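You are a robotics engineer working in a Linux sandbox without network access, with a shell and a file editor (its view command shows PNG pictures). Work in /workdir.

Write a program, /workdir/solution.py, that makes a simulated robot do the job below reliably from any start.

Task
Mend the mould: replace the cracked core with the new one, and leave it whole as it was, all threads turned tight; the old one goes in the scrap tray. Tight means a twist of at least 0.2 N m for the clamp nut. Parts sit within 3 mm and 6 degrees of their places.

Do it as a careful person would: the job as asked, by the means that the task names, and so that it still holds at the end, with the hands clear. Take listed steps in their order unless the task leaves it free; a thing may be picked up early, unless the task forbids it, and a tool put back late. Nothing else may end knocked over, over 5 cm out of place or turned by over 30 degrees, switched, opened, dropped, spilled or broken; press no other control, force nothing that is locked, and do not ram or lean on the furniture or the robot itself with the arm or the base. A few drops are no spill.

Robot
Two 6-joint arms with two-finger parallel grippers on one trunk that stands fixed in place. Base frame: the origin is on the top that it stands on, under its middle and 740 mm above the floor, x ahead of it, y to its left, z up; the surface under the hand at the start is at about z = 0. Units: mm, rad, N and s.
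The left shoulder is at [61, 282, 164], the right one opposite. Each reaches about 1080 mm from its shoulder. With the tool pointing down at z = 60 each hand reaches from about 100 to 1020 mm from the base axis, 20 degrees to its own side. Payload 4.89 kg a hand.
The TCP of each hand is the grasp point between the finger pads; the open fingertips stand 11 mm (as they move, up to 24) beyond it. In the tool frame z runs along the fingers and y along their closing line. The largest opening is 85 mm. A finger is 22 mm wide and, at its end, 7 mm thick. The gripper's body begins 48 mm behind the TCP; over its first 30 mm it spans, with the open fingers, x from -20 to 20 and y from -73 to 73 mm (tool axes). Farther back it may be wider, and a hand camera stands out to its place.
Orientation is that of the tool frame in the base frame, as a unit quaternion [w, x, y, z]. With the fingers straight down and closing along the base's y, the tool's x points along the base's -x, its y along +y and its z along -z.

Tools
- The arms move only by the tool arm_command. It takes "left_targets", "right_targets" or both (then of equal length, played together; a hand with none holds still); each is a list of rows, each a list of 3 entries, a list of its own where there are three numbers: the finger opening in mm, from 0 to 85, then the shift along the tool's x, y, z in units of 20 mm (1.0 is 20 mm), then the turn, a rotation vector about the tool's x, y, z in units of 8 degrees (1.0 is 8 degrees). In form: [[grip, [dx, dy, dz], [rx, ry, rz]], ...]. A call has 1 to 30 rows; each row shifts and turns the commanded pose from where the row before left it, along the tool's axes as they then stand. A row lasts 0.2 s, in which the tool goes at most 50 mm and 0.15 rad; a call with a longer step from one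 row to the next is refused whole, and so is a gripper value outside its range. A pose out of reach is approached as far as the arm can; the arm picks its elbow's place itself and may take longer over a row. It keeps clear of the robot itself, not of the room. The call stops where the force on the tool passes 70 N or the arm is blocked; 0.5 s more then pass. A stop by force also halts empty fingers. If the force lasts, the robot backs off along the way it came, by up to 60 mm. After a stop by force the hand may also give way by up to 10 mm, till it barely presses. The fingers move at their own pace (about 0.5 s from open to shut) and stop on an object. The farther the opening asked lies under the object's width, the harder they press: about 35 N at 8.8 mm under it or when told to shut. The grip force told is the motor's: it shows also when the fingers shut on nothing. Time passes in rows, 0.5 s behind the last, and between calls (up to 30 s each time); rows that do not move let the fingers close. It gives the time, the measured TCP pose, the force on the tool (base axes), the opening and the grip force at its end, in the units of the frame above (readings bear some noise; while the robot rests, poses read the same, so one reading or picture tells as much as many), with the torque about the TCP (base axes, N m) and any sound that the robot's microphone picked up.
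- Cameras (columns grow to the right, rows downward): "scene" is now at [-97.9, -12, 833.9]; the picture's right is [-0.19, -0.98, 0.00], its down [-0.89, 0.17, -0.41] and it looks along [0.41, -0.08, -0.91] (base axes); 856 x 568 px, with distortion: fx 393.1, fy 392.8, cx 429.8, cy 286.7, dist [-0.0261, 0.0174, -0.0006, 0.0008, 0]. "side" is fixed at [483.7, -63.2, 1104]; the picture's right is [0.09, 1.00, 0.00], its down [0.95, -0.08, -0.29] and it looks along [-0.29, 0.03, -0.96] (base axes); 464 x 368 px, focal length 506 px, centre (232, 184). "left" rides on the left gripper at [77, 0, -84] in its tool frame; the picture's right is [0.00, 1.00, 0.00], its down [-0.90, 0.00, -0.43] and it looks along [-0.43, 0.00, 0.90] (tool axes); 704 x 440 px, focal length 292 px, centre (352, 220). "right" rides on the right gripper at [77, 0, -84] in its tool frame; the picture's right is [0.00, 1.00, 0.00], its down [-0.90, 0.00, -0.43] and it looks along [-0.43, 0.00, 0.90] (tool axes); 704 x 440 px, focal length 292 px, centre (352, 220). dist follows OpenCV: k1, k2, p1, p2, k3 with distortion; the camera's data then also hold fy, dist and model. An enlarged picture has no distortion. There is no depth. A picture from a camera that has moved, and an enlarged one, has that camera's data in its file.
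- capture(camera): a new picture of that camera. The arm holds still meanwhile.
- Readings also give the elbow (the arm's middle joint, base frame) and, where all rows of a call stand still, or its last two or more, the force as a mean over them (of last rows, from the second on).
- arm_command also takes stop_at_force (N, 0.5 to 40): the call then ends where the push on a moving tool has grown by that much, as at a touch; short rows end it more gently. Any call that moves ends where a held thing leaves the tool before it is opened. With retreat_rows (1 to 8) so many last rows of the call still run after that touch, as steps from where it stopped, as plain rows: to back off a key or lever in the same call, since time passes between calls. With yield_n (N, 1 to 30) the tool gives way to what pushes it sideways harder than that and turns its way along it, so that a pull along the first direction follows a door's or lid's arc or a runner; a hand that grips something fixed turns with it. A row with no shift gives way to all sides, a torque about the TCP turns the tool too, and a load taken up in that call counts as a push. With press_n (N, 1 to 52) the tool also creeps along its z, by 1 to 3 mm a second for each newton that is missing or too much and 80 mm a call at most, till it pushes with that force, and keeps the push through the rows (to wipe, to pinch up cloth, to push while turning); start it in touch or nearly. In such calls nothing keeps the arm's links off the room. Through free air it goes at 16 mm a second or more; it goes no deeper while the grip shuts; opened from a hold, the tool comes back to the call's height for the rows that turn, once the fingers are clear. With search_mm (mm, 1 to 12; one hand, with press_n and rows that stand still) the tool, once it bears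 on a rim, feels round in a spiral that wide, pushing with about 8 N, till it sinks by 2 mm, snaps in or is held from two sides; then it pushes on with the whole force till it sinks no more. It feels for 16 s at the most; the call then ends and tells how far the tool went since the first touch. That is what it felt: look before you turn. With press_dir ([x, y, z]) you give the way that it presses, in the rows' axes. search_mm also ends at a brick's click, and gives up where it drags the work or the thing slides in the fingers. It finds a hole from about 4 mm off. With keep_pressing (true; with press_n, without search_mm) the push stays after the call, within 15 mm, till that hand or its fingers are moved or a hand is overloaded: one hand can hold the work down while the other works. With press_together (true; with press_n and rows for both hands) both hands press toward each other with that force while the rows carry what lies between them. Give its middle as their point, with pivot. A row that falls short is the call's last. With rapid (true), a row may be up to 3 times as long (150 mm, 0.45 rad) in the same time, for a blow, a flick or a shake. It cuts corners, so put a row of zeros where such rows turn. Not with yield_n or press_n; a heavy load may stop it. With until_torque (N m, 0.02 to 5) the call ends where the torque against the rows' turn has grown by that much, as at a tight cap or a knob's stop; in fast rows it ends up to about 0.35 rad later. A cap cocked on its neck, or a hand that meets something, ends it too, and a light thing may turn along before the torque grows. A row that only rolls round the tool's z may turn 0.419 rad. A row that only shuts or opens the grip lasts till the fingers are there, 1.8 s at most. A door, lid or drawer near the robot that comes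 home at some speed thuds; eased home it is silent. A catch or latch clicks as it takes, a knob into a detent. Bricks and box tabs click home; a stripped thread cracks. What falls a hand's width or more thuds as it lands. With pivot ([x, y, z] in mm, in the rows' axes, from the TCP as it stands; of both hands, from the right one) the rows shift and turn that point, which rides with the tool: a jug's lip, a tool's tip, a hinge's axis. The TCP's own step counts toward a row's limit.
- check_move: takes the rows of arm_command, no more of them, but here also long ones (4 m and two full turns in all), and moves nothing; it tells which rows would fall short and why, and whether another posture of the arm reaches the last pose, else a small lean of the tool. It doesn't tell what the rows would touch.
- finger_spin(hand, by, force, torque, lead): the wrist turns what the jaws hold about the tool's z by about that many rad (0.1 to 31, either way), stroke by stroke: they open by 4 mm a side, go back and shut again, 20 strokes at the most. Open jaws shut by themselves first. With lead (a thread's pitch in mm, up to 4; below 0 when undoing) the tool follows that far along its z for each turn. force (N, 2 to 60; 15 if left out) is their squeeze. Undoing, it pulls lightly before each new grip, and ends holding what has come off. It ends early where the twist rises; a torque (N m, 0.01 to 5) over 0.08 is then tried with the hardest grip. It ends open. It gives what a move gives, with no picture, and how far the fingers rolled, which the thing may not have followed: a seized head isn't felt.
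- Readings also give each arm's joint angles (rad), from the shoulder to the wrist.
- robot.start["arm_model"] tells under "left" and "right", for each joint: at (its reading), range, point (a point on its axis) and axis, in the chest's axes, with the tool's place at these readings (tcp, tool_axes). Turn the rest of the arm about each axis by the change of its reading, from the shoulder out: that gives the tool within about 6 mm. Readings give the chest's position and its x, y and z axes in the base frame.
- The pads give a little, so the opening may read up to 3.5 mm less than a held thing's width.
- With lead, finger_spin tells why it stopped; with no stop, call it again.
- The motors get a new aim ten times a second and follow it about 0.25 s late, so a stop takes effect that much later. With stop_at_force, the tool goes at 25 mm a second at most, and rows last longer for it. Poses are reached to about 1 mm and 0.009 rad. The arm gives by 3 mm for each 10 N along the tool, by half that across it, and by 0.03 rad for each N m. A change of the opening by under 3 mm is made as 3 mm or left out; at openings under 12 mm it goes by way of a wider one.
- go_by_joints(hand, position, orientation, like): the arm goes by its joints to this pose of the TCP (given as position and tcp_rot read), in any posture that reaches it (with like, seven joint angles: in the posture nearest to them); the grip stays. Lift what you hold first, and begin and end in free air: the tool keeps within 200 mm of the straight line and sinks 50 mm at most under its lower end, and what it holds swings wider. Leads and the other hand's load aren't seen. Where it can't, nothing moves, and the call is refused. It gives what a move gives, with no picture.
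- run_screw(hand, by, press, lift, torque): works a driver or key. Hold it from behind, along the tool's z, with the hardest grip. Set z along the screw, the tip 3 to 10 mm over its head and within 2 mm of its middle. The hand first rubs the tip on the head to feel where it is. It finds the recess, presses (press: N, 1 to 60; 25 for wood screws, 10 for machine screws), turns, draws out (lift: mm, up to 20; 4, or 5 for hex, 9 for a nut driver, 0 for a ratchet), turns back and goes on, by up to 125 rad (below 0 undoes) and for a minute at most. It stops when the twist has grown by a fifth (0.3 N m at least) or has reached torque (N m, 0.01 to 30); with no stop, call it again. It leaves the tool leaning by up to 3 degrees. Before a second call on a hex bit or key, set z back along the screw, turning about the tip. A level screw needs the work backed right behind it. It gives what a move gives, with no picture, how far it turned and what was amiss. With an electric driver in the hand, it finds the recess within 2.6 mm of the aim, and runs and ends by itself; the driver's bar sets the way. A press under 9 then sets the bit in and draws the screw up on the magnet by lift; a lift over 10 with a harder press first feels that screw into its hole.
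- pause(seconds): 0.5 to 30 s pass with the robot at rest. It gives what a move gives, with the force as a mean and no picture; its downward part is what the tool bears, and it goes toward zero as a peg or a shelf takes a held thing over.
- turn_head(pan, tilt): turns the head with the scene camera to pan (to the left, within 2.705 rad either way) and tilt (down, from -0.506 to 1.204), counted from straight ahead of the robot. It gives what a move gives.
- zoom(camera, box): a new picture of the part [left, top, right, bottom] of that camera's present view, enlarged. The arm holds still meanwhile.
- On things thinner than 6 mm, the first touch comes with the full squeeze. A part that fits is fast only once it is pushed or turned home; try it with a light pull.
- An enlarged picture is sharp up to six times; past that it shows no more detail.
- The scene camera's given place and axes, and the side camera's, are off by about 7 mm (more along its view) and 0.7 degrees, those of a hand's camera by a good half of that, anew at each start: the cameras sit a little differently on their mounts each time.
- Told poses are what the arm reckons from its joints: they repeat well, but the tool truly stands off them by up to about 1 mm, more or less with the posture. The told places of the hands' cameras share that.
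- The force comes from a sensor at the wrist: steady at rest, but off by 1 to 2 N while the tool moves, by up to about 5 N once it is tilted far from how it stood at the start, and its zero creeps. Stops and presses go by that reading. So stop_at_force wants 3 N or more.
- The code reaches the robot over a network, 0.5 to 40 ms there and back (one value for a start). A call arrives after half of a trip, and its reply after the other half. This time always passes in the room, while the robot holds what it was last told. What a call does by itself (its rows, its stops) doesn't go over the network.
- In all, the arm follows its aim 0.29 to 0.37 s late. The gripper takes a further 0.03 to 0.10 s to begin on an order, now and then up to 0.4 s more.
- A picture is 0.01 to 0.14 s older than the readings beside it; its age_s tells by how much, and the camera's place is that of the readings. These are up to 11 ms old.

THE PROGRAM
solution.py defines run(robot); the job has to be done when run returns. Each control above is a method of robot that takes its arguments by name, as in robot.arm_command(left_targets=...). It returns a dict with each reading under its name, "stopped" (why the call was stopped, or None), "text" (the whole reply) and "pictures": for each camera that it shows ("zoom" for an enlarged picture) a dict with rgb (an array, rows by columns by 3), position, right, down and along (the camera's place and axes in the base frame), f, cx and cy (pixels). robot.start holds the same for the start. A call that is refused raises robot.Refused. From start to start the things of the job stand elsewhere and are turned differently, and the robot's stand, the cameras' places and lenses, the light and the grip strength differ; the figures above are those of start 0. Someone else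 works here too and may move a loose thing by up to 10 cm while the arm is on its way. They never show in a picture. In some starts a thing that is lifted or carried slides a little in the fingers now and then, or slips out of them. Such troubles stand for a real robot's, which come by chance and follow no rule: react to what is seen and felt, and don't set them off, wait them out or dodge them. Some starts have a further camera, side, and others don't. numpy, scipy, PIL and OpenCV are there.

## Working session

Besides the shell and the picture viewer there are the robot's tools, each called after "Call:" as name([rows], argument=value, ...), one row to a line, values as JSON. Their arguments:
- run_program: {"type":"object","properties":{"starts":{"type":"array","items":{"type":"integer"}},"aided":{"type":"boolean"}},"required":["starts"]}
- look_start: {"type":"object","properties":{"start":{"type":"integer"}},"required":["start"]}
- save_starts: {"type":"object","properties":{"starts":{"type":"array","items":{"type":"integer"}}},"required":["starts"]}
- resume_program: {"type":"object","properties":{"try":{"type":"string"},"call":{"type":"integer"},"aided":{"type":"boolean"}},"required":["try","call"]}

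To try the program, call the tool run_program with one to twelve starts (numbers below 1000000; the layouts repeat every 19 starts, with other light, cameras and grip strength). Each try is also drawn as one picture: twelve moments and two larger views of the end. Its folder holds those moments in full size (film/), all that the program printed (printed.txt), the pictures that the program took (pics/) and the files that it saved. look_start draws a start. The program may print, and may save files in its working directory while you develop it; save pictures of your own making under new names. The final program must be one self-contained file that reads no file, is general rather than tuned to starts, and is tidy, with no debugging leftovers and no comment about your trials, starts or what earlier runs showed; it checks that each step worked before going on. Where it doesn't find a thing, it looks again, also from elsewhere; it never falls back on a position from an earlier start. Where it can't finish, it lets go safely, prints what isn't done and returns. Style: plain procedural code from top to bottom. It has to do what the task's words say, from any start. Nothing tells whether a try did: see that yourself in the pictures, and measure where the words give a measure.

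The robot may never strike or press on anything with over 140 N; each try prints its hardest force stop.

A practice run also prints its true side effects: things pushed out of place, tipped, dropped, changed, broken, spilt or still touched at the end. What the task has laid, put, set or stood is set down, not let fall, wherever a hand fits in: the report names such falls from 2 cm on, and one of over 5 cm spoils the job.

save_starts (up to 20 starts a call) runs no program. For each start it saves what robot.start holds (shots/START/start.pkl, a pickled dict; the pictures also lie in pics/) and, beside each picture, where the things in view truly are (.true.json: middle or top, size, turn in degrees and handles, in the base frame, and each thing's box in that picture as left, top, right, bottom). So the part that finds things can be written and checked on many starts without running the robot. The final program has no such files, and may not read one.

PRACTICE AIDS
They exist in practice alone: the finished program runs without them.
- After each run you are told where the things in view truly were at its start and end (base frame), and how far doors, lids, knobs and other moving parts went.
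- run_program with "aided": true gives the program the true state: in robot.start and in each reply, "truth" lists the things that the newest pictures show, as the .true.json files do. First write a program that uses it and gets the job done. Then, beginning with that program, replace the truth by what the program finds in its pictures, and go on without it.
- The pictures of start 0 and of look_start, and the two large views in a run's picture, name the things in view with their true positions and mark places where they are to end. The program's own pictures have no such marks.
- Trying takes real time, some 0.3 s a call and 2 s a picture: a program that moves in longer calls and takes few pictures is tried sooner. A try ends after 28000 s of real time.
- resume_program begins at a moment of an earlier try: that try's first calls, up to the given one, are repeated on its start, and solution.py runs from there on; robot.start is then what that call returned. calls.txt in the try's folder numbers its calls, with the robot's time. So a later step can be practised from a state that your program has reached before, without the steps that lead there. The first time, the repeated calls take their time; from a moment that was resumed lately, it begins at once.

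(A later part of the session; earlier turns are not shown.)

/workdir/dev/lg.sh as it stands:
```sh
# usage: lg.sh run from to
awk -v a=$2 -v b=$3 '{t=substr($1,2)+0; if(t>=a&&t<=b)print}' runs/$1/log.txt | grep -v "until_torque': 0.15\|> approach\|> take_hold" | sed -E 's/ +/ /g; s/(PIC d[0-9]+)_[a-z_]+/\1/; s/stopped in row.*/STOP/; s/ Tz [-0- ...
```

Call:
run_program(starts=[30,31,32,33,35,36,37,1001,2002,3003,4004,5005])

```text
start 30: the program ran to its end; ended at 615 s after 285 calls; force stops 0; side effects: none; picture: runs/027_start30/film.png
truly, at the start (base frame, mm): new core middle [429.0, 90.0, 13.0], turned -27.0 degrees; cavity plate middle [325.0, 50.0, 83.0], turned -90.0 degrees; sprue bush middle [325.0, 50.0, 94.0], turned -90.0 degrees; locating ring middle [325.0, 50.0, 104.0], turned -90.0 degrees; guide bush middle [325.0, 118.0, 89.0], turned -90.0 degrees; guide bush middle [325.0, -18.0, 89.0], turned -90.0 degrees; clamp nut middle [325.0, 118.0, 114.0], turned -90.0 degrees; clamp nut middle [325.0, -18.0, 114.0], turned -90.0 degrees; scrap tray top [406.0, -130.0, 4.0], turned -36.0 degrees; scrap tray middle [406.0, -130.0, 16.0], turned -36.0 degrees; leaflet middle [645.0, 42.0, 133.0], turned -85.0 degrees
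truly, at the end (base frame, mm): new core middle [325.0, 24.0, 73.0], turned 17.0 degrees; cavity plate middle [325.0, 50.0, 83.0], turned -90.0 degrees; sprue bush middle [325.0, 50.0, 94.0], turned -90.0 degrees; locating ring middle [325.0, 50.0, 104.0], turned -90.0 degrees; guide bush middle [325.0, 118.0, 89.0], turned -88.0 degrees; guide bush middle [325.0, -18.0, 89.0], turned -91.0 degrees; clamp nut middle [325.0, 118.0, 113.0], turned -98.0 degrees; clamp nut middle [325.0, -18.0, 113.0], turned 55.0 degrees; cracked core middle [408.0, -129.0, 17.0], turned -96.0 degrees; scrap tray top [406.0, -130.0, 4.0], turned -36.0 degrees; scrap tray middle [406.0, -130.0, 16.0], turned -36.0 degrees; leaflet middle [645.0, 42.0, 133.0], turned -85.0 degrees
Done: the mould is whole with the new core, and the cracked one is in the scrap tray.
t 615 calls 285 cpu 19

start 31: the program ran to its end; ended at 622 s after 295 calls; force stops 0; side effects: none; picture: runs/027_start31/film.png
truly, at the start (base frame, mm): new core middle [182.0, -70.0, 13.0], turned 76.0 degrees; cavity plate middle [225.0, 100.0, 83.0], turned -90.0 degrees; sprue bush middle [225.0, 100.0, 94.0], turned -90.0 degrees; locating ring middle [225.0, 100.0, 104.0], turned -90.0 degrees; guide bush middle [225.0, 168.0, 89.0], turned -90.0 degrees; guide bush middle [225.0, 32.0, 89.0], turned -90.0 degrees; clamp nut middle [225.0, 168.0, 114.0], turned -90.0 degrees; clamp nut middle [225.0, 32.0, 114.0], turned -90.0 degrees; scrap tray top [172.0, -214.0, 4.0], turned 132.0 degrees; leaflet middle [519.0, 128.0, 133.0], turned -78.0 degrees
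truly, at the end (base frame, mm): new core middle [225.0, 74.0, 73.0], turned 91.0 degrees; cavity plate middle [225.0, 100.0, 83.0], turned -90.0 degrees; sprue bush middle [225.0, 100.0, 94.0], turned -90.0 degrees; locating ring middle [225.0, 100.0, 104.0], turned -90.0 degrees; guide bush middle [225.0, 168.0, 89.0], turned -91.0 degrees; guide bush middle [225.0, 32.0, 89.0], turned -90.0 degrees; clamp nut middle [225.0, 168.0, 113.0], turned -103.0 degrees; clamp nut middle [225.0, 32.0, 113.0], turned -131.0 degrees; cracked core middle [172.0, -215.0, 17.0], turned -115.0 degrees; scrap tray top [172.0, -213.0, 4.0], turned 132.0 degrees; leaflet middle [519.0, 128.0, 133.0], turned -78.0 degrees; scrap tray middle [172.0, -213.0, 16.0], turned 132.0 degrees
Done: the mould is whole with the new core, and the cracked one is in the scrap tray.
t 622 calls 295 cpu 18

start 32: the program ran to its end; ended at 606 s after 287 calls; force stops 0; side effects: none; picture: runs/027_start32/film.png
truly, at the start (base frame, mm): new core middle [285.0, -40.0, 13.0], turned 121.0 degrees; cavity plate middle [275.0, 150.0, 83.0], turned -90.0 degrees; sprue bush middle [275.0, 150.0, 94.0], turned -90.0 degrees; locating ring middle [275.0, 150.0, 104.0], turned -90.0 degrees; guide bush middle [275.0, 218.0, 89.0], turned -90.0 degrees; guide bush middle [275.0, 82.0, 89.0], turned -90.0 degrees; clamp nut middle [275.0, 218.0, 114.0], turned -90.0 degrees; clamp nut middle [275.0, 82.0, 114.0], turned -90.0 degrees; scrap tray top [370.0, -190.0, 4.0], turned -90.0 degrees; leaflet middle [457.0, 107.0, 133.0], turned -88.0 degrees; scrap tray middle [370.0, -190.0, 16.0], turned -90.0 degrees
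truly, at the end (base frame, mm): new core middle [275.0, 124.0, 73.0], turned 121.0 degrees; cavity plate middle [275.0, 149.0, 83.0], turned -90.0 degrees; sprue bush middle [275.0, 149.0, 94.0], turned -90.0 degrees; locating ring middle [275.0, 149.0, 104.0], turned -90.0 degrees; guide bush middle [275.0, 218.0, 89.0], turned -91.0 degrees; guide bush middle [275.0, 82.0, 89.0], turned -91.0 degrees; clamp nut middle [275.0, 218.0, 113.0], turned 104.0 degrees; clamp nut middle [275.0, 82.0, 113.0], turned 49.0 degrees; cracked core middle [369.0, -190.0, 17.0], turned -90.0 degrees; scrap tray top [370.0, -190.0, 4.0], turned -90.0 degrees; leaflet middle [457.0, 107.0, 133.0], turned -88.0 degrees
Done: the mould is whole with the new core, and the cracked one is in the scrap tray.
t 606 calls 287 cpu 18

start 33: the program ran to its end; ended at 621 s after 294 calls; force stops 0; side effects: none; picture: runs/027_start33/film.png
truly, at the start (base frame, mm): new core middle [157.0, -116.0, 13.0], turned 86.0 degrees; cavity plate middle [175.0, 100.0, 83.0], turned -90.0 degrees; sprue bush middle [175.0, 100.0, 94.0], turned -90.0 degrees; locating ring middle [175.0, 100.0, 104.0], turned -90.0 degrees; guide bush middle [175.0, 168.0, 89.0], turned -90.0 degrees; guide bush middle [175.0, 32.0, 89.0], turned -90.0 degrees; clamp nut middle [175.0, 168.0, 114.0], turned -90.0 degrees; clamp nut middle [175.0, 32.0, 114.0], turned -90.0 degrees; scrap tray top [270.0, -240.0, 4.0], turned -90.0 degrees; leaflet middle [473.0, 101.0, 133.0], turned -101.0 degrees
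truly, at the end (base frame, mm): new core middle [175.0, 74.0, 73.0], turned 86.0 degrees; cavity plate middle [175.0, 100.0, 83.0], turned -90.0 degrees; sprue bush middle [175.0, 99.0, 94.0], turned -90.0 degrees; locating ring middle [175.0, 99.0, 104.0], turned -89.0 degrees; guide bush middle [175.0, 168.0, 89.0], turned -90.0 degrees; guide bush middle [175.0, 32.0, 89.0], turned -87.0 degrees; clamp nut middle [175.0, 168.0, 113.0], turned -101.0 degrees; clamp nut middle [175.0, 32.0, 113.0], turned -18.0 degrees; cracked core middle [273.0, -239.0, 17.0], turned -90.0 degrees; scrap tray top [270.0, -240.0, 4.0], turned -90.0 degrees; leaflet middle [473.0, 101.0, 133.0], turned -101.0 degrees
Done: the mould is whole with the new core, and the cracked one is in the scrap tray.
t 621 calls 294 cpu 19

start 35: the program ran to its end; ended at 646 s after 292 calls; force stops 0; side effects: none; picture: runs/027_start35/film.png
truly, at the start (base frame, mm): new core middle [291.0, 88.0, 13.0], turned 149.0 degrees; cavity plate middle [225.0, 50.0, 83.0], turned -90.0 degrees; sprue bush middle [225.0, 50.0, 94.0], turned -90.0 degrees; locating ring middle [225.0, 50.0, 104.0], turned -90.0 degrees; guide bush middle [225.0, 118.0, 89.0], turned -90.0 degrees; guide bush middle [225.0, -18.0, 89.0], turned -90.0 degrees; clamp nut middle [225.0, 118.0, 114.0], turned -90.0 degrees; clamp nut middle [225.0, -18.0, 114.0], turned -90.0 degrees; scrap tray top [320.0, -290.0, 4.0], turned -90.0 degrees; leaflet middle [487.0, 68.0, 133.0], turned -81.0 degrees; scrap tray middle [320.0, -290.0, 16.0], turned -90.0 degrees
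truly, at the end (base frame, mm): new core middle [225.0, 24.0, 73.0], turned 59.0 degrees; cavity plate middle [225.0, 49.0, 83.0], turned -90.0 degrees; sprue bush middle [225.0, 49.0, 94.0], turned -90.0 degrees; locating ring middle [225.0, 49.0, 104.0], turned -90.0 degrees; guide bush middle [225.0, 118.0, 89.0], turned -91.0 degrees; guide bush middle [225.0, -18.0, 89.0], turned -92.0 degrees; clamp nut middle [225.0, 118.0, 113.0], turned -99.0 degrees; clamp nut middle [225.0, -18.0, 113.0], turned 145.0 degrees; cracked core middle [317.0, -287.0, 17.0], turned -90.0 degrees; scrap tray top [320.0, -290.0, 4.0], turned -90.0 degrees; leaflet middle [487.0, 68.0, 133.0], turned -81.0 degrees
Done: the mould is whole with the new core, and the cracked one is in the scrap tray.
t 646 calls 292 cpu 19

start 36: the program ran to its end; ended at 603 s after 295 calls; force stops 0; side effects: none; picture: runs/027_start36/film.png
truly, at the start (base frame, mm): new core middle [98.0, 37.0, 13.0], turned 116.0 degrees; cavity plate middle [175.0, 50.0, 83.0], turned -90.0 degrees; sprue bush middle [175.0, 50.0, 94.0], turned -90.0 degrees; locating ring middle [175.0, 50.0, 104.0], turned -90.0 degrees; guide bush middle [175.0, 118.0, 89.0], turned -90.0 degrees; guide bush middle [175.0, -18.0, 89.0], turned -90.0 degrees; clamp nut middle [175.0, 118.0, 114.0], turned -90.0 degrees; clamp nut middle [175.0, -18.0, 114.0], turned -90.0 degrees; scrap tray top [62.0, -222.0, 4.0], turned 8.0 degrees; leaflet middle [484.0, 67.0, 133.0], turned -77.0 degrees
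truly, at the end (base frame, mm): new core middle [175.0, 24.0, 73.0], turned 25.0 degrees; cavity plate middle [175.0, 49.0, 83.0], turned -90.0 degrees; sprue bush middle [176.0, 49.0, 94.0], turned -90.0 degrees; locating ring middle [176.0, 49.0, 104.0], turned -90.0 degrees; guide bush middle [175.0, 118.0, 89.0], turned -91.0 degrees; guide bush middle [175.0, -18.0, 89.0], turned -90.0 degrees; clamp nut middle [175.0, 118.0, 113.0], turned -105.0 degrees; clamp nut middle [175.0, -18.0, 113.0], turned 131.0 degrees; cracked core middle [61.0, -220.0, 17.0], turned -82.0 degrees; scrap tray top [62.0, -222.0, 4.0], turned 8.0 degrees; leaflet middle [484.0, 67.0, 133.0], turned -77.0 degrees; scrap tray middle [62.0, -222.0, 16.0], turned 8.0 degrees
Done: the mould is whole with the new core, and the cracked one is in the scrap tray.
t 603 calls 295 cpu 18

start 37: the program ran to its end; ended at 625 s after 283 calls; force stops 0; side effects: none; picture: runs/027_start37/film.png
truly, at the start (base frame, mm): new core middle [226.0, -123.0, 13.0], turned 173.0 degrees; cavity plate middle [225.0, 150.0, 83.0], turned -90.0 degrees; sprue bush middle [225.0, 150.0, 94.0], turned -90.0 degrees; locating ring middle [225.0, 150.0, 104.0], turned -90.0 degrees; guide bush middle [225.0, 218.0, 89.0], turned -90.0 degrees; guide bush middle [225.0, 82.0, 89.0], turned -90.0 degrees; clamp nut middle [225.0, 218.0, 114.0], turned -90.0 degrees; clamp nut middle [225.0, 82.0, 114.0], turned -90.0 degrees; scrap tray top [320.0, -190.0, 4.0], turned -90.0 degrees; leaflet middle [504.0, 272.0, 133.0], turned -106.0 degrees; scrap tray middle [320.0, -190.0, 16.0], turned -90.0 degrees
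truly, at the end (base frame, mm): new core middle [225.0, 124.0, 73.0], turned 128.0 degrees; cavity plate middle [225.0, 149.0, 83.0], turned -91.0 degrees; sprue bush middle [225.0, 149.0, 94.0], turned -91.0 degrees; locating ring middle [225.0, 150.0, 104.0], turned -91.0 degrees; guide bush middle [225.0, 218.0, 89.0], turned -89.0 degrees; guide bush middle [225.0, 82.0, 89.0], turned -88.0 degrees; clamp nut middle [225.0, 218.0, 113.0], turned -9.0 degrees; clamp nut middle [225.0, 82.0, 113.0], turned 142.0 degrees; cracked core middle [318.0, -190.0, 17.0], turned -91.0 degrees; scrap tray top [320.0, -190.0, 4.0], turned -90.0 degrees; leaflet middle [504.0, 272.0, 133.0], turned -106.0 degrees
Done: the mould is whole with the new core, and the cracked one is in the scrap tray.
t 625 calls 283 cpu 19

start 1001: the program ran to its end; ended at 592 s after 289 calls; force stops 0; side effects: none; picture: runs/027_start1001/film.png
truly, at the start (base frame, mm): new core middle [285.0, -40.0, 13.0], turned 121.0 degrees; cavity plate middle [275.0, 150.0, 83.0], turned -90.0 degrees; sprue bush middle [275.0, 150.0, 94.0], turned -90.0 degrees; locating ring middle [275.0, 150.0, 104.0], turned -90.0 degrees; guide bush middle [275.0, 218.0, 89.0], turned -90.0 degrees; guide bush middle [275.0, 82.0, 89.0], turned -90.0 degrees; clamp nut middle [275.0, 218.0, 114.0], turned -90.0 degrees; clamp nut middle [275.0, 82.0, 114.0], turned -90.0 degrees; scrap tray top [370.0, -190.0, 4.0], turned -90.0 degrees; leaflet middle [457.0, 107.0, 133.0], turned -88.0 degrees; scrap tray middle [370.0, -190.0, 16.0], turned -90.0 degrees
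truly, at the end (base frame, mm): new core middle [275.0, 124.0, 73.0], turned 121.0 degrees; cavity plate middle [275.0, 149.0, 83.0], turned -90.0 degrees; sprue bush middle [275.0, 150.0, 94.0], turned -90.0 degrees; locating ring middle [275.0, 149.0, 104.0], turned -90.0 degrees; guide bush middle [275.0, 218.0, 89.0], turned -90.0 degrees; guide bush middle [275.0, 82.0, 89.0], turned -90.0 degrees; clamp nut middle [275.0, 218.0, 113.0], turned -67.0 degrees; clamp nut middle [275.0, 82.0, 113.0], turned -158.0 degrees; cracked core middle [368.0, -189.0, 17.0], turned -90.0 degrees; scrap tray top [370.0, -190.0, 4.0], turned -90.0 degrees; leaflet middle [457.0, 107.0, 133.0], turned -88.0 degrees
Done: the mould is whole with the new core, and the cracked one is in the scrap tray.
t 592 calls 289 cpu 18

start 2002: the program ran to its end; ended at 640 s after 296 calls; force stops 0; side effects: none; picture: runs/027_start2002/film.png
truly, at the start (base frame, mm): new core middle [192.0, -5.0, 13.0], turned 42.0 degrees; cavity plate middle [175.0, 150.0, 83.0], turned -90.0 degrees; sprue bush middle [175.0, 150.0, 94.0], turned -90.0 degrees; locating ring middle [175.0, 150.0, 104.0], turned -90.0 degrees; guide bush middle [175.0, 218.0, 89.0], turned -90.0 degrees; guide bush middle [175.0, 82.0, 89.0], turned -90.0 degrees; clamp nut middle [175.0, 218.0, 114.0], turned -90.0 degrees; clamp nut middle [175.0, 82.0, 114.0], turned -90.0 degrees; scrap tray top [270.0, -190.0, 4.0], turned -90.0 degrees; scrap tray middle [270.0, -190.0, 16.0], turned -90.0 degrees
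truly, at the end (base frame, mm): new core middle [175.0, 124.0, 73.0], turned 43.0 degrees; cavity plate middle [176.0, 150.0, 83.0], turned -90.0 degrees; sprue bush middle [176.0, 150.0, 94.0], turned -90.0 degrees; locating ring middle [176.0, 150.0, 104.0], turned -90.0 degrees; guide bush middle [175.0, 218.0, 89.0], turned -68.0 degrees; guide bush middle [175.0, 82.0, 89.0], turned -85.0 degrees; clamp nut middle [175.0, 218.0, 113.0], turned 35.0 degrees; clamp nut middle [175.0, 82.0, 113.0], turned -133.0 degrees; cracked core middle [270.0, -189.0, 17.0], turned -90.0 degrees; scrap tray top [270.0, -190.0, 4.0], turned -90.0 degrees; leaflet middle [353.0, 105.0, 133.0], turned -90.0 degrees
Done: the mould is whole with the new core, and the cracked one is in the scrap tray.
t 640 calls 296 cpu 21

start 3003: the program ran to its end; ended at 617 s after 296 calls; force stops 0; side effects: none; picture: runs/027_start3003/film.png
truly, at the start (base frame, mm): new core middle [185.0, -29.0, 13.0], turned 56.0 degrees; cavity plate middle [225.0, 150.0, 83.0], turned -90.0 degrees; sprue bush middle [225.0, 150.0, 94.0], turned -90.0 degrees; locating ring middle [225.0, 150.0, 104.0], turned -90.0 degrees; guide bush middle [225.0, 218.0, 89.0], turned -90.0 degrees; guide bush middle [225.0, 82.0, 89.0], turned -90.0 degrees; clamp nut middle [225.0, 218.0, 114.0], turned -90.0 degrees; clamp nut middle [225.0, 82.0, 114.0], turned -90.0 degrees; scrap tray top [320.0, -190.0, 4.0], turned -90.0 degrees; leaflet middle [504.0, 282.0, 133.0], turned -69.0 degrees; scrap tray middle [320.0, -190.0, 16.0], turned -90.0 degrees
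truly, at the end (base frame, mm): new core middle [225.0, 124.0, 73.0], turned 56.0 degrees; cavity plate middle [225.0, 150.0, 83.0], turned -89.0 degrees; sprue bush middle [225.0, 150.0, 94.0], turned -89.0 degrees; locating ring middle [225.0, 150.0, 104.0], turned -89.0 degrees; guide bush middle [225.0, 218.0, 89.0], turned -91.0 degrees; guide bush middle [225.0, 82.0, 89.0], turned -90.0 degrees; clamp nut middle [225.0, 218.0, 113.0], turned 167.0 degrees; clamp nut middle [225.0, 82.0, 113.0], turned 12.0 degrees; cracked core middle [323.0, -190.0, 17.0], turned -90.0 degrees; scrap tray top [320.0, -190.0, 4.0], turned -90.0 degrees; leaflet middle [504.0, 282.0, 133.0], turned -69.0 degrees
Done: the mould is whole with the new core, and the cracked one is in the scrap tray.
t 617 calls 296 cpu 18

start 4004: the program ran to its end; ended at 135 s after 65 calls; force stops 0; side effects: none; picture: runs/027_start4004/film.png
truly, at the start (base frame, mm): new core middle [157.0, -116.0, 13.0], turned 86.0 degrees; cavity plate middle [175.0, 100.0, 83.0], turned -90.0 degrees; sprue bush middle [175.0, 100.0, 94.0], turned -90.0 degrees; locating ring middle [175.0, 100.0, 104.0], turned -90.0 degrees; guide bush middle [175.0, 168.0, 89.0], turned -90.0 degrees; guide bush middle [175.0, 32.0, 89.0], turned -90.0 degrees; clamp nut middle [175.0, 168.0, 114.0], turned -90.0 degrees; clamp nut middle [175.0, 32.0, 114.0], turned -90.0 degrees; scrap tray top [270.0, -240.0, 4.0], turned -90.0 degrees; leaflet middle [473.0, 101.0, 133.0], turned -101.0 degrees
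truly, at the end (base frame, mm): new core middle [157.0, -116.0, 13.0], turned 86.0 degrees; cavity plate middle [175.0, 100.0, 83.0], turned -90.0 degrees; sprue bush middle [175.0, 100.0, 94.0], turned -90.0 degrees; locating ring middle [175.0, 100.0, 104.0], turned -90.0 degrees; guide bush middle [175.0, 168.0, 89.0], turned -90.0 degrees; guide bush middle [175.0, 32.0, 89.0], turned -90.0 degrees; clamp nut middle [175.0, 168.0, 114.0], turned -90.0 degrees; clamp nut middle [175.0, 32.0, 121.0], turned 63.0 degrees; scrap tray top [270.0, -240.0, 4.0], turned -90.0 degrees; leaflet middle [473.0, 101.0, 133.0], turned -101.0 degrees; scrap tray middle [270.0, -240.0, 16.0], turned -90.0 degrees
Stopped: there is no free place for the first nut. Not done: cracked core into the scrap tray; new core into its pocket; cavity plate back on; first nut tight; second nut tight.
t 135 calls 65 cpu 6

start 5005: the program ran to its end; ended at 617 s after 288 calls; force stops 0; side effects: none; picture: runs/027_start5005/film.png
truly, at the start (base frame, mm): new core middle [94.0, -24.0, 13.0], turned -168.0 degrees; cavity plate middle [275.0, 100.0, 83.0], turned -90.0 degrees; sprue bush middle [275.0, 100.0, 94.0], turned -90.0 degrees; locating ring middle [275.0, 100.0, 104.0], turned -90.0 degrees; guide bush middle [275.0, 168.0, 89.0], turned -90.0 degrees; guide bush middle [275.0, 32.0, 89.0], turned -90.0 degrees; clamp nut middle [275.0, 168.0, 114.0], turned -90.0 degrees; clamp nut middle [275.0, 32.0, 114.0], turned -90.0 degrees; scrap tray top [308.0, -115.0, 4.0], turned 44.0 degrees; leaflet middle [472.0, 210.0, 133.0], turned -88.0 degrees; scrap tray middle [308.0, -115.0, 16.0], turned 44.0 degrees
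truly, at the end (base frame, mm): new core middle [275.0, 74.0, 73.0], turned 103.0 degrees; cavity plate middle [275.0, 100.0, 83.0], turned -90.0 degrees; sprue bush middle [276.0, 100.0, 94.0], turned -90.0 degrees; locating ring middle [275.0, 100.0, 104.0], turned -90.0 degrees; guide bush middle [275.0, 168.0, 89.0], turned -90.0 degrees; guide bush middle [275.0, 32.0, 89.0], turned -91.0 degrees; clamp nut middle [275.0, 168.0, 113.0], turned -109.0 degrees; clamp nut middle [275.0, 32.0, 113.0], turned 24.0 degrees; cracked core middle [308.0, -116.0, 17.0], turned -77.0 degrees; scrap tray top [308.0, -115.0, 4.0], turned 44.0 degrees; leaflet middle [472.0, 210.0, 133.0], turned -88.0 degrees; scrap tray middle [308.0, -115.0, 16.0], turned 44.0 degrees
Done: the mould is whole with the new core, and the cracked one is in the scrap tray.
t 617 calls 288 cpu 19
```

```bash
cd /workdir; sh dev/lg.sh 027_start4004 0 1000 | cut -c1-180 | head -50; python3 - <<'E'
from PIL import Image
import glob
a=sorted(glob.glob('runs/027_start4004/d*.png'))[:4]
W=Image.new('RGB',(704*2,880))
for i,f in enumerate(a):W.paste(Image.open(f),((i%2)*704,(i//2)*440))
W.save('/tmp/three.png')
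E
```

```text
[3.8 c3] PIC d001 
[12.6 c7] PIC d002 
[15.2 c10] PIC d003 
[15.2 c10] > find_leaflet
[15.2 c10] < find_leaflet [376.9 117.7 -12.2]
[22.4 c13] PIC d004 
[25.3 c16] PIC d005 
[28.2 c19] PIC d006 
[31.1 c22] PIC d007 
[31.1 c22] > calibrate
[31.1 c22] < calibrate (0.11, array([ 2.6, -1.6, -7.9]), array([-0.4, -0.1, -0.1]), array([175. , 99.7, 90. ]))
[31.1 c22] spot ('scrap tray', True, array([ 270.5, -240.8])) 0.4s
[31.1 c22] spot ('new core', True, array([ 157.1, -116.3])) 1.0s
[31.1 c22] > bring first nut
[31.1 c22] > pick_up first nut
[31.1 c22] > take_from_mould first nut
[48.2 c29] cmd {'stop_at_force': 6.0} m [ 175.2 31.6 132.4 -106.1 0.2] F [-0.6, -0.6, 1] o 44.4 
[114.4 c55] cmd {'stop_at_force': 4.0} m [174.9 31.8 140.4 225.7 -0.1] F [-0.5, -0.3, 0.2] o 26.8 STOP
[126.8 c60] cmd {'stop_at_force': 4.0} m [174.6 31.6 144.3 225.6 -0.2] F [-1, -1, -0.5] o 26.8 
[127.8 c61] < take_hold (True, (array([ 0.4, 0. , 18.2]), np.float64(0.0)), 26.8, 43.9)
[129.6 c62] cmd {'stop_at_force': 30.0} m [174.7 31.3 160.5 225.6 -0.2] F [-0.5, -0.1, -0.8] o 26.8 
[129.6 c62] < take_from_mould True
[129.6 c62] > set_aside
[129.6 c62] parking_poses 0 0.1s
[129.6 c62] ! set_aside Failed there is no free place for the first nut
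[129.6 c62] ! bring Failed there is no free place for the first nut
[129.6 c62] > withdraw
[129.6 c62] > set_aside
[129.6 c62] parking_poses 0 0.1s
[129.6 c62] ! set_aside Failed there is no free place for the first nut
[131.8 c63] cmd {'stop_at_force': 4.0} m [174.6 31.8 140.1 225.6 -0.2] F [-0.1, -0.6, 1.3] o 26.8 STOP
```

View /tmp/three.png

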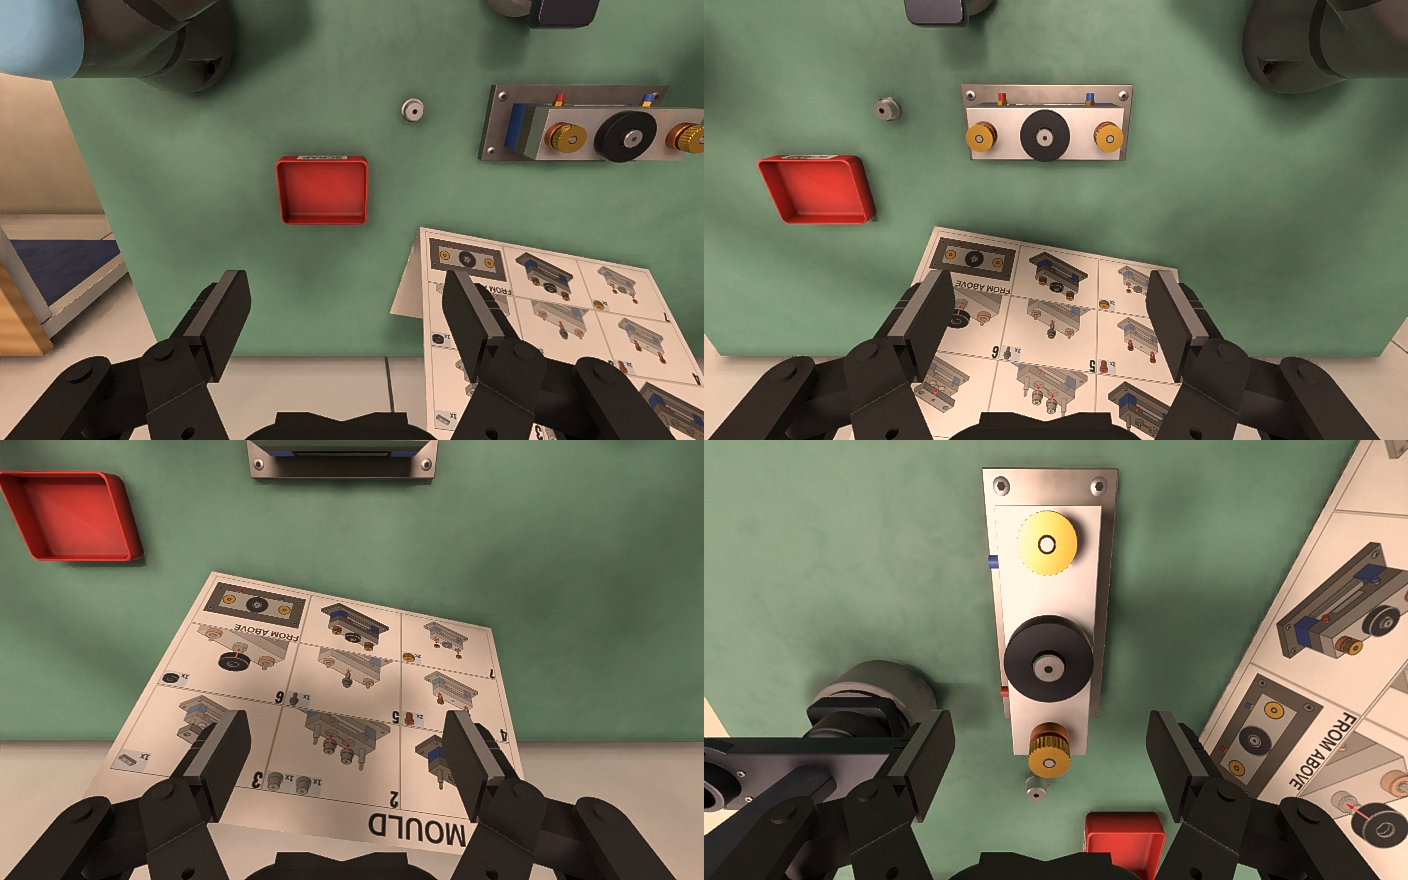

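```bash
cd /workdir; ls shots | wc -l; ls shots | tr '\n' ' '; ls shots/$(ls shots | head -1) shots/$(ls shots | head -1)/pics; cat > dev/tint.py <<'E'
import cv2,numpy as np,glob,sys
def stat(f):
    rgb=cv2.imread(f)[...,::-1].astype(np.float32)
    r,g,b=cv2.split(cv2.GaussianBlur(rgb,(0,0),0.9)+6)
    w,y=np.log(r/g),np.log(g/b)
    old=(w<-0.2)&(y>0.03)&(g>60);new=(y-w>0.3)&(w<0.05)&(g>50)
    return [round(float(x),2) for x in (old.mean(),new.mean(),np.median(w[new]) if new.any() else 9,np.median(y[new]) if new.any() else 9,np.median(g[new]) if new.any() else 0)]
if __name__=='__main__':
  for d in sorted(glob.glob('/workdir/runs/02[37]_*')):
    print(d[-10:],[stat(f) for f in sorted(glob.glob(d+'/d*.png'))[1:5:3]])
E
python3 dev/tint.py
```

```text
19
0 1 10 11 12 13 14 15 16 17 18 2 3 4 5 6 7 8 9 shots/0:
pics
start.pkl

shots/0/pics:
000_left.json
000_left.png
000_left.true.json
000_right.json
000_right.png
000_right.true.json
000_scene.json
000_scene.png
000_scene.true.json
000_side.json
000_side.png
000_side.true.json
23_start19 [[0.61, 0.62, -0.32, 0.16, 141.98], [0.55, 0.56, -0.32, 0.16, 144.43]]
23_start20 [[0.6, 0.61, -0.31, 0.19, 128.31], [0.59, 0.6, -0.31, 0.19, 130.94]]
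23_start21 [[0.61, 0.62, -0.3, 0.17, 157.26], [0.63, 0.63, -0.31, 0.17, 154.74]]
23_start22 [[0.59, 0.59, -0.32, 0.16, 135.02], [0.6, 0.61, -0.32, 0.16, 148.34]]
23_start23 [[0.62, 0.63, -0.34, 0.12, 112.54], [0.57, 0.57, -0.34, 0.12, 116.26]]
23_start24 [[0.5, 0.51, -0.3, 0.19, 145.59], [0.48, 0.5, -0.3, 0.19, 133.79]]
23_start25 [[0.63, 0.66, -0.27, 0.27, 151.65], [0.59, 0.61, -0.27, 0.27, 153.71]]
23_start26 [[0.5, 0.51, -0.32, 0.16, 151.14], [0.48, 0.49, -0.32, 0.16, 142.57]]
23_start27 [[0.6, 0.61, -0.31, 0.16, 123.35], [0.48, 0.49, -0.3, 0.16, 127.0]]
23_start28 [[0.6, 0.62, -0.25, 0.17, 153.64], [0.58, 0.6, -0.25, 0.16, 156.83]]
23_start29 [[0.57, 0.58, -0.32, 0.15, 165.08], [0.54, 0.54, -0.32, 0.16, 163.07]]
23_start34 [[0.58, 0.59, -0.33, 0.18, 127.67], [0.59, 0.6, -0.33, 0.18, 120.01]]
_start1001 [[0.6, 0.61, -0.34, 0.15, 141.66], [0.53, 0.53, -0.34, 0.15, 146.69]]
_start2002 [[0.5, 0.5, -0.34, 0.13, 122.71], [0.47, 0.47, -0.33, 0.12, 118.23]]
27_start30 [[0.68, 0.68, -0.35, 0.14, 149.0], [0.61, 0.61, -0.35, 0.14, 161.45]]
_start3003 [[0.6, 0.6, -0.34, 0.11, 163.74], [0.59, 0.59, -0.34, 0.11, 150.13]]
27_start31 [[0.61, 0.62, -0.35, 0.15, 125.63], [0.64, 0.65, -0.35, 0.15, 143.37]]
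27_start32 [[0.59, 0.6, -0.33, 0.14, 126.19], [0.51, 0.52, -0.33, 0.14, 138.05]]
27_start33 [[0.51, 0.59, -0.23, 0.24, 138.58], [0.5, 0.6, -0.23, 0.24, 128.89]]
27_start35 [[0.6, 0.6, -0.33, 0.16, 132.23], [0.6, 0.61, -0.33, 0.16, 145.53]]
27_start36 [[0.56, 0.57, -0.32, 0.16, 131.11], [0.59, 0.6, -0.32, 0.16, 140.75]]
27_start37 [[0.61, 0.61, -0.35, 0.12, 139.08], [0.61, 0.61, -0.35, 0.12, 120.03]]
_start4004 [[0.0, 0.57, -0.16, 0.24, 135.28], [0.0, 0.6, -0.16, 0.23, 133.42]]
_start5005 [[0.34, 0.61, -0.2, 0.25, 127.1], [0.25, 0.48, -0.2, 0.25, 129.35]]
```

Call:
save_starts(starts=[6000,6001,6002,6003,6004,6005,6006,6007,6008,6009,6010,6011,6012,6013,6014,6015,6016,6017,6018,6019])

```text
shots/6000: start.pkl, pics/000_scene.true.json, pics/000_right.true.json, pics/000_left.true.json, pics/000_side.true.json
shots/6001: start.pkl, pics/000_scene.true.json, pics/000_right.true.json, pics/000_left.true.json, pics/000_side.true.json
shots/6002: start.pkl, pics/000_scene.true.json, pics/000_right.true.json, pics/000_left.true.json, pics/000_side.true.json
shots/6003: start.pkl, pics/000_scene.true.json, pics/000_right.true.json, pics/000_left.true.json, pics/000_side.true.json
shots/6004: start.pkl, pics/000_scene.true.json, pics/000_right.true.json, pics/000_left.true.json, pics/000_side.true.json
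shots/6005: start.pkl, pics/000_scene.true.json, pics/000_right.true.json, pics/000_left.true.json, pics/000_side.true.json
shots/6006: start.pkl, pics/000_scene.true.json, pics/000_right.true.json, pics/000_left.true.json, pics/000_side.true.json
shots/6007: start.pkl, pics/000_scene.true.json, pics/000_right.true.json, pics/000_left.true.json, pics/000_side.true.json
shots/6008: start.pkl, pics/000_scene.true.json, pics/000_right.true.json, pics/000_left.true.json, pics/000_side.true.json
shots/6009: start.pkl, pics/000_scene.true.json, pics/000_right.true.json, pics/000_left.true.json, pics/000_side.true.json
shots/6010: start.pkl, pics/000_scene.true.json, pics/000_right.true.json, pics/000_left.true.json, pics/000_side.true.json
shots/6011: start.pkl, pics/000_scene.true.json, pics/000_right.true.json, pics/000_left.true.json, pics/000_side.true.json
shots/6012: start.pkl, pics/000_scene.true.json, pics/000_right.true.json, pics/000_left.true.json, pics/000_side.true.json
shots/6013: start.pkl, pics/000_scene.true.json, pics/000_right.true.json, pics/000_left.true.json, pics/000_side.true.json
shots/6014: start.pkl, pics/000_scene.true.json, pics/000_right.true.json, pics/000_left.true.json, pics/000_side.true.json
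shots/6015: start.pkl, pics/000_scene.true.json, pics/000_right.true.json, pics/000_left.true.json, pics/000_side.true.json
shots/6016: start.pkl, pics/000_scene.true.json, pics/000_right.true.json, pics/000_left.true.json, pics/000_side.true.json
shots/6017: start.pkl, pics/000_scene.true.json, pics/000_right.true.json, pics/000_left.true.json, pics/000_side.true.json
shots/6018: start.pkl, pics/000_scene.true.json, pics/000_right.true.json, pics/000_left.true.json, pics/000_side.true.json
shots/6019: start.pkl, pics/000_scene.true.json, pics/000_right.true.json, pics/000_left.true.json, pics/000_side.true.json
```

Call:
save_starts(starts=[6020,6021,6022,6023,6024,6025,6026,6027,6028,6029,6030,6031,6032,6033,6034,6035,6036,6037,6038,6039])

```text
shots/6020: start.pkl, pics/000_scene.true.json, pics/000_right.true.json, pics/000_left.true.json, pics/000_side.true.json
shots/6021: start.pkl, pics/000_scene.true.json, pics/000_right.true.json, pics/000_left.true.json, pics/000_side.true.json
shots/6022: start.pkl, pics/000_scene.true.json, pics/000_right.true.json, pics/000_left.true.json, pics/000_side.true.json
shots/6023: start.pkl, pics/000_scene.true.json, pics/000_right.true.json, pics/000_left.true.json, pics/000_side.true.json
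shots/6024: start.pkl, pics/000_scene.true.json, pics/000_right.true.json, pics/000_left.true.json, pics/000_side.true.json
shots/6025: start.pkl, pics/000_scene.true.json, pics/000_right.true.json, pics/000_left.true.json, pics/000_side.true.json
shots/6026: start.pkl, pics/000_scene.true.json, pics/000_right.true.json, pics/000_left.true.json, pics/000_side.true.json
shots/6027: start.pkl, pics/000_scene.true.json, pics/000_right.true.json, pics/000_left.true.json, pics/000_side.true.json
shots/6028: start.pkl, pics/000_scene.true.json, pics/000_right.true.json, pics/000_left.true.json, pics/000_side.true.json
shots/6029: start.pkl, pics/000_scene.true.json, pics/000_right.true.json, pics/000_left.true.json, pics/000_side.true.json
shots/6030: start.pkl, pics/000_scene.true.json, pics/000_right.true.json, pics/000_left.true.json, pics/000_side.true.json
shots/6031: start.pkl, pics/000_scene.true.json, pics/000_right.true.json, pics/000_left.true.json, pics/000_side.true.json
shots/6032: start.pkl, pics/000_scene.true.json, pics/000_right.true.json, pics/000_left.true.json, pics/000_side.true.json
shots/6033: start.pkl, pics/000_scene.true.json, pics/000_right.true.json, pics/000_left.true.json, pics/000_side.true.json
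shots/6034: start.pkl, pics/000_scene.true.json, pics/000_right.true.json, pics/000_left.true.json, pics/000_side.true.json
shots/6035: start.pkl, pics/000_scene.true.json, pics/000_right.true.json, pics/000_left.true.json, pics/000_side.true.json
shots/6036: start.pkl, pics/000_scene.true.json, pics/000_right.true.json, pics/000_left.true.json, pics/000_side.true.json
shots/6037: start.pkl, pics/000_scene.true.json, pics/000_right.true.json, pics/000_left.true.json, pics/000_side.true.json
shots/6038: start.pkl, pics/000_scene.true.json, pics/000_right.true.json, pics/000_left.true.json, pics/000_side.true.json
shots/6039: start.pkl, pics/000_scene.true.json, pics/000_right.true.json, pics/000_left.true.json, pics/000_side.true.json
```

Call:
save_starts(starts=[6040,6041,6042,6043,6044,6045,6046,6047,6048,6049,6050,6051,6052,6053,6054,6055,6056,6057,6058,6059])

```text
shots/6040: start.pkl, pics/000_scene.true.json, pics/000_right.true.json, pics/000_left.true.json, pics/000_side.true.json
shots/6041: start.pkl, pics/000_scene.true.json, pics/000_right.true.json, pics/000_left.true.json, pics/000_side.true.json
shots/6042: start.pkl, pics/000_scene.true.json, pics/000_right.true.json, pics/000_left.true.json, pics/000_side.true.json
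shots/6043: start.pkl, pics/000_scene.true.json, pics/000_right.true.json, pics/000_left.true.json, pics/000_side.true.json
shots/6044: start.pkl, pics/000_scene.true.json, pics/000_right.true.json, pics/000_left.true.json, pics/000_side.true.json
shots/6045: start.pkl, pics/000_scene.true.json, pics/000_right.true.json, pics/000_left.true.json, pics/000_side.true.json
shots/6046: start.pkl, pics/000_scene.true.json, pics/000_right.true.json, pics/000_left.true.json, pics/000_side.true.json
shots/6047: start.pkl, pics/000_scene.true.json, pics/000_right.true.json, pics/000_left.true.json, pics/000_side.true.json
shots/6048: start.pkl, pics/000_scene.true.json, pics/000_right.true.json, pics/000_left.true.json, pics/000_side.true.json
shots/6049: start.pkl, pics/000_scene.true.json, pics/000_right.true.json, pics/000_left.true.json, pics/000_side.true.json
shots/6050: start.pkl, pics/000_scene.true.json, pics/000_right.true.json, pics/000_left.true.json, pics/000_side.true.json
shots/6051: start.pkl, pics/000_scene.true.json, pics/000_right.true.json, pics/000_left.true.json, pics/000_side.true.json
shots/6052: start.pkl, pics/000_scene.true.json, pics/000_right.true.json, pics/000_left.true.json, pics/000_side.true.json
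shots/6053: start.pkl, pics/000_scene.true.json, pics/000_right.true.json, pics/000_left.true.json, pics/000_side.true.json
shots/6054: start.pkl, pics/000_scene.true.json, pics/000_right.true.json, pics/000_left.true.json, pics/000_side.true.json
shots/6055: start.pkl, pics/000_scene.true.json, pics/000_right.true.json, pics/000_left.true.json, pics/000_side.true.json
shots/6056: start.pkl, pics/000_scene.true.json, pics/000_right.true.json, pics/000_left.true.json, pics/000_side.true.json
shots/6057: start.pkl, pics/000_scene.true.json, pics/000_right.true.json, pics/000_left.true.json, pics/000_side.true.json
shots/6058: start.pkl, pics/000_scene.true.json, pics/000_right.true.json, pics/000_left.true.json, pics/000_side.true.json
shots/6059: start.pkl, pics/000_scene.true.json, pics/000_right.true.json, pics/000_left.true.json, pics/000_side.true.json
```

Call:
save_starts(starts=[6060,6061,6062,6063,6064,6065,6066,6067,6068,6069,6070,6071,6072,6073,6074,6075,6076,6077,6078,6079])

```text
shots/6060: start.pkl, pics/000_scene.true.json, pics/000_right.true.json, pics/000_left.true.json, pics/000_side.true.json
shots/6061: start.pkl, pics/000_scene.true.json, pics/000_right.true.json, pics/000_left.true.json, pics/000_side.true.json
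shots/6062: start.pkl, pics/000_scene.true.json, pics/000_right.true.json, pics/000_left.true.json, pics/000_side.true.json
shots/6063: start.pkl, pics/000_scene.true.json, pics/000_right.true.json, pics/000_left.true.json, pics/000_side.true.json
shots/6064: start.pkl, pics/000_scene.true.json, pics/000_right.true.json, pics/000_left.true.json, pics/000_side.true.json
shots/6065: start.pkl, pics/000_scene.true.json, pics/000_right.true.json, pics/000_left.true.json, pics/000_side.true.json
shots/6066: start.pkl, pics/000_scene.true.json, pics/000_right.true.json, pics/000_left.true.json, pics/000_side.true.json
shots/6067: start.pkl, pics/000_scene.true.json, pics/000_right.true.json, pics/000_left.true.json, pics/000_side.true.json
shots/6068: start.pkl, pics/000_scene.true.json, pics/000_right.true.json, pics/000_left.true.json, pics/000_side.true.json
shots/6069: start.pkl, pics/000_scene.true.json, pics/000_right.true.json, pics/000_left.true.json, pics/000_side.true.json
shots/6070: start.pkl, pics/000_scene.true.json, pics/000_right.true.json, pics/000_left.true.json, pics/000_side.true.json
shots/6071: start.pkl, pics/000_scene.true.json, pics/000_right.true.json, pics/000_left.true.json, pics/000_side.true.json
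shots/6072: start.pkl, pics/000_scene.true.json, pics/000_right.true.json, pics/000_left.true.json, pics/000_side.true.json
shots/6073: start.pkl, pics/000_scene.true.json, pics/000_right.true.json, pics/000_left.true.json, pics/000_side.true.json
shots/6074: start.pkl, pics/000_scene.true.json, pics/000_right.true.json, pics/000_left.true.json, pics/000_side.true.json
shots/6075: start.pkl, pics/000_scene.true.json, pics/000_right.true.json, pics/000_left.true.json, pics/000_side.true.json
shots/6076: start.pkl, pics/000_scene.true.json, pics/000_right.true.json, pics/000_left.true.json, pics/000_side.true.json
shots/6077: start.pkl, pics/000_scene.true.json, pics/000_right.true.json, pics/000_left.true.json, pics/000_side.true.json
shots/6078: start.pkl, pics/000_scene.true.json, pics/000_right.true.json, pics/000_left.true.json, pics/000_side.true.json
shots/6079: start.pkl, pics/000_scene.true.json, pics/000_right.true.json, pics/000_left.true.json, pics/000_side.true.json
```

Call:
save_starts(starts=[6080,6081,6082,6083,6084,6085,6086,6087,6088,6089,6090,6091,6092,6093,6094,6095,6096,6097,6098,6099])

```text
shots/6080: start.pkl, pics/000_scene.true.json, pics/000_right.true.json, pics/000_left.true.json, pics/000_side.true.json
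shots/6081: start.pkl, pics/000_scene.true.json, pics/000_right.true.json, pics/000_left.true.json, pics/000_side.true.json
shots/6082: start.pkl, pics/000_scene.true.json, pics/000_right.true.json, pics/000_left.true.json, pics/000_side.true.json
shots/6083: start.pkl, pics/000_scene.true.json, pics/000_right.true.json, pics/000_left.true.json, pics/000_side.true.json
shots/6084: start.pkl, pics/000_scene.true.json, pics/000_right.true.json, pics/000_left.true.json, pics/000_side.true.json
shots/6085: start.pkl, pics/000_scene.true.json, pics/000_right.true.json, pics/000_left.true.json, pics/000_side.true.json
shots/6086: start.pkl, pics/000_scene.true.json, pics/000_right.true.json, pics/000_left.true.json, pics/000_side.true.json
shots/6087: start.pkl, pics/000_scene.true.json, pics/000_right.true.json, pics/000_left.true.json, pics/000_side.true.json
shots/6088: start.pkl, pics/000_scene.true.json, pics/000_right.true.json, pics/000_left.true.json, pics/000_side.true.json
shots/6089: start.pkl, pics/000_scene.true.json, pics/000_right.true.json, pics/000_left.true.json, pics/000_side.true.json
shots/6090: start.pkl, pics/000_scene.true.json, pics/000_right.true.json, pics/000_left.true.json, pics/000_side.true.json
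shots/6091: start.pkl, pics/000_scene.true.json, pics/000_right.true.json, pics/000_left.true.json, pics/000_side.true.json
shots/6092: start.pkl, pics/000_scene.true.json, pics/000_right.true.json, pics/000_left.true.json, pics/000_side.true.json
shots/6093: start.pkl, pics/000_scene.true.json, pics/000_right.true.json, pics/000_left.true.json, pics/000_side.true.json
shots/6094: start.pkl, pics/000_scene.true.json, pics/000_right.true.json, pics/000_left.true.json, pics/000_side.true.json
shots/6095: start.pkl, pics/000_scene.true.json, pics/000_right.true.json, pics/000_left.true.json, pics/000_side.true.json
shots/6096: start.pkl, pics/000_scene.true.json, pics/000_right.true.json, pics/000_left.true.json, pics/000_side.true.json
shots/6097: start.pkl, pics/000_scene.true.json, pics/000_right.true.json, pics/000_left.true.json, pics/000_side.true.json
shots/6098: start.pkl, pics/000_scene.true.json, pics/000_right.true.json, pics/000_left.true.json, pics/000_side.true.json
shots/6099: start.pkl, pics/000_scene.true.json, pics/000_right.true.json, pics/000_left.true.json, pics/000_side.true.json
```

```bash
cd /workdir; cat > dev/tint2.py <<'E'
import cv2,numpy as np,glob,sys
from PIL import Image,ImageDraw
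def stat(f):
    rgb=cv2.imread(f)[...,::-1].astype(np.float32)
    r,g,b=cv2.split(cv2.GaussianBlur(rgb,(0,0),0.9)+6)
    w,y=np.log(r/g),np.log(g/b)
    new=(y-w>0.25)&(w<0)&(g>50)
    hp=(rgb[...,1]-cv2.GaussianBlur(rgb[...,1],(0,0),2))
    gx=np.abs(np.diff(rgb.mean(2),axis=1));
    return [float(x) for x in (new.mean(),np.median(w[new]),np.median(y[new]),np.median(g[new]),1.48*np.median(np.abs(hp[new])),np.percentile(gx,99.7))]
S={int(d.split('/')[-1]):stat(d+'/pics/000_right.png') for d in glob.glob('/workdir/shots/*')}
K=np.array(list(S));A=np.array(list(S.values()));A=np.c_[A,A[:,2]-A[:,1]]
np.set_printoptions(precision=2,suppress=True,linewidth=200)
pick=[]
for i,n in enumerate('frac warm yellow green noise sharp greenness'.split()):
    o=A[:,i].argsort();print(n,np.percentile(A[:,i],[0,2,10,50,90,98,100]),K[o[:4]],K[o[-4:]])
    if i:pick+=[K[o[0]],K[o[-1]]]
W=Image.new('RGB',(352*4,220*3))
for i,k in enumerate(pick):
    im=Image.open(f'/workdir/shots/{k}/pics/000_right.png').resize((352,220));ImageDraw.Draw(im).text((3,3),str(k),fill='red');W.paste(im,((i%4)*352,(i//4)*220))
W.save('/tmp/three.png')
E
python3 dev/tint2.py
```

```text
frac [0.11 0.16 0.26 0.36 0.43 0.47 0.49] [6095 6000 6057 6064] [6079 6045 6072 6026]
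warm [-0.39 -0.36 -0.35 -0.32 -0.29 -0.24 -0.15] [6033 6073   10 6072] [6022 6090 6057 6006]
yellow [0.1  0.11 0.13 0.16 0.19 0.22 0.25] [6042 6075   12 6049] [6047 6057 6090 6006]
green [ 66.32 104.64 112.89 131.93 153.25 163.64 171.94] [6007 6096 6065 6006] [   9 6022 6098 6034]
noise [0.72 0.73 0.82 1.23 2.13 2.43 2.48] [6069 6046 6011 6060] [6045 6091 6061    1]
sharp [ 26.    36.27  43.6   60.    93.67 108.04 125.34] [6096 6030 6075 6050] [  15    1   12 6094]
greenness [0.4  0.43 0.45 0.47 0.5  0.52 0.55] [6006 6057 6015 6037] [6026 6088 6033 6000]
```

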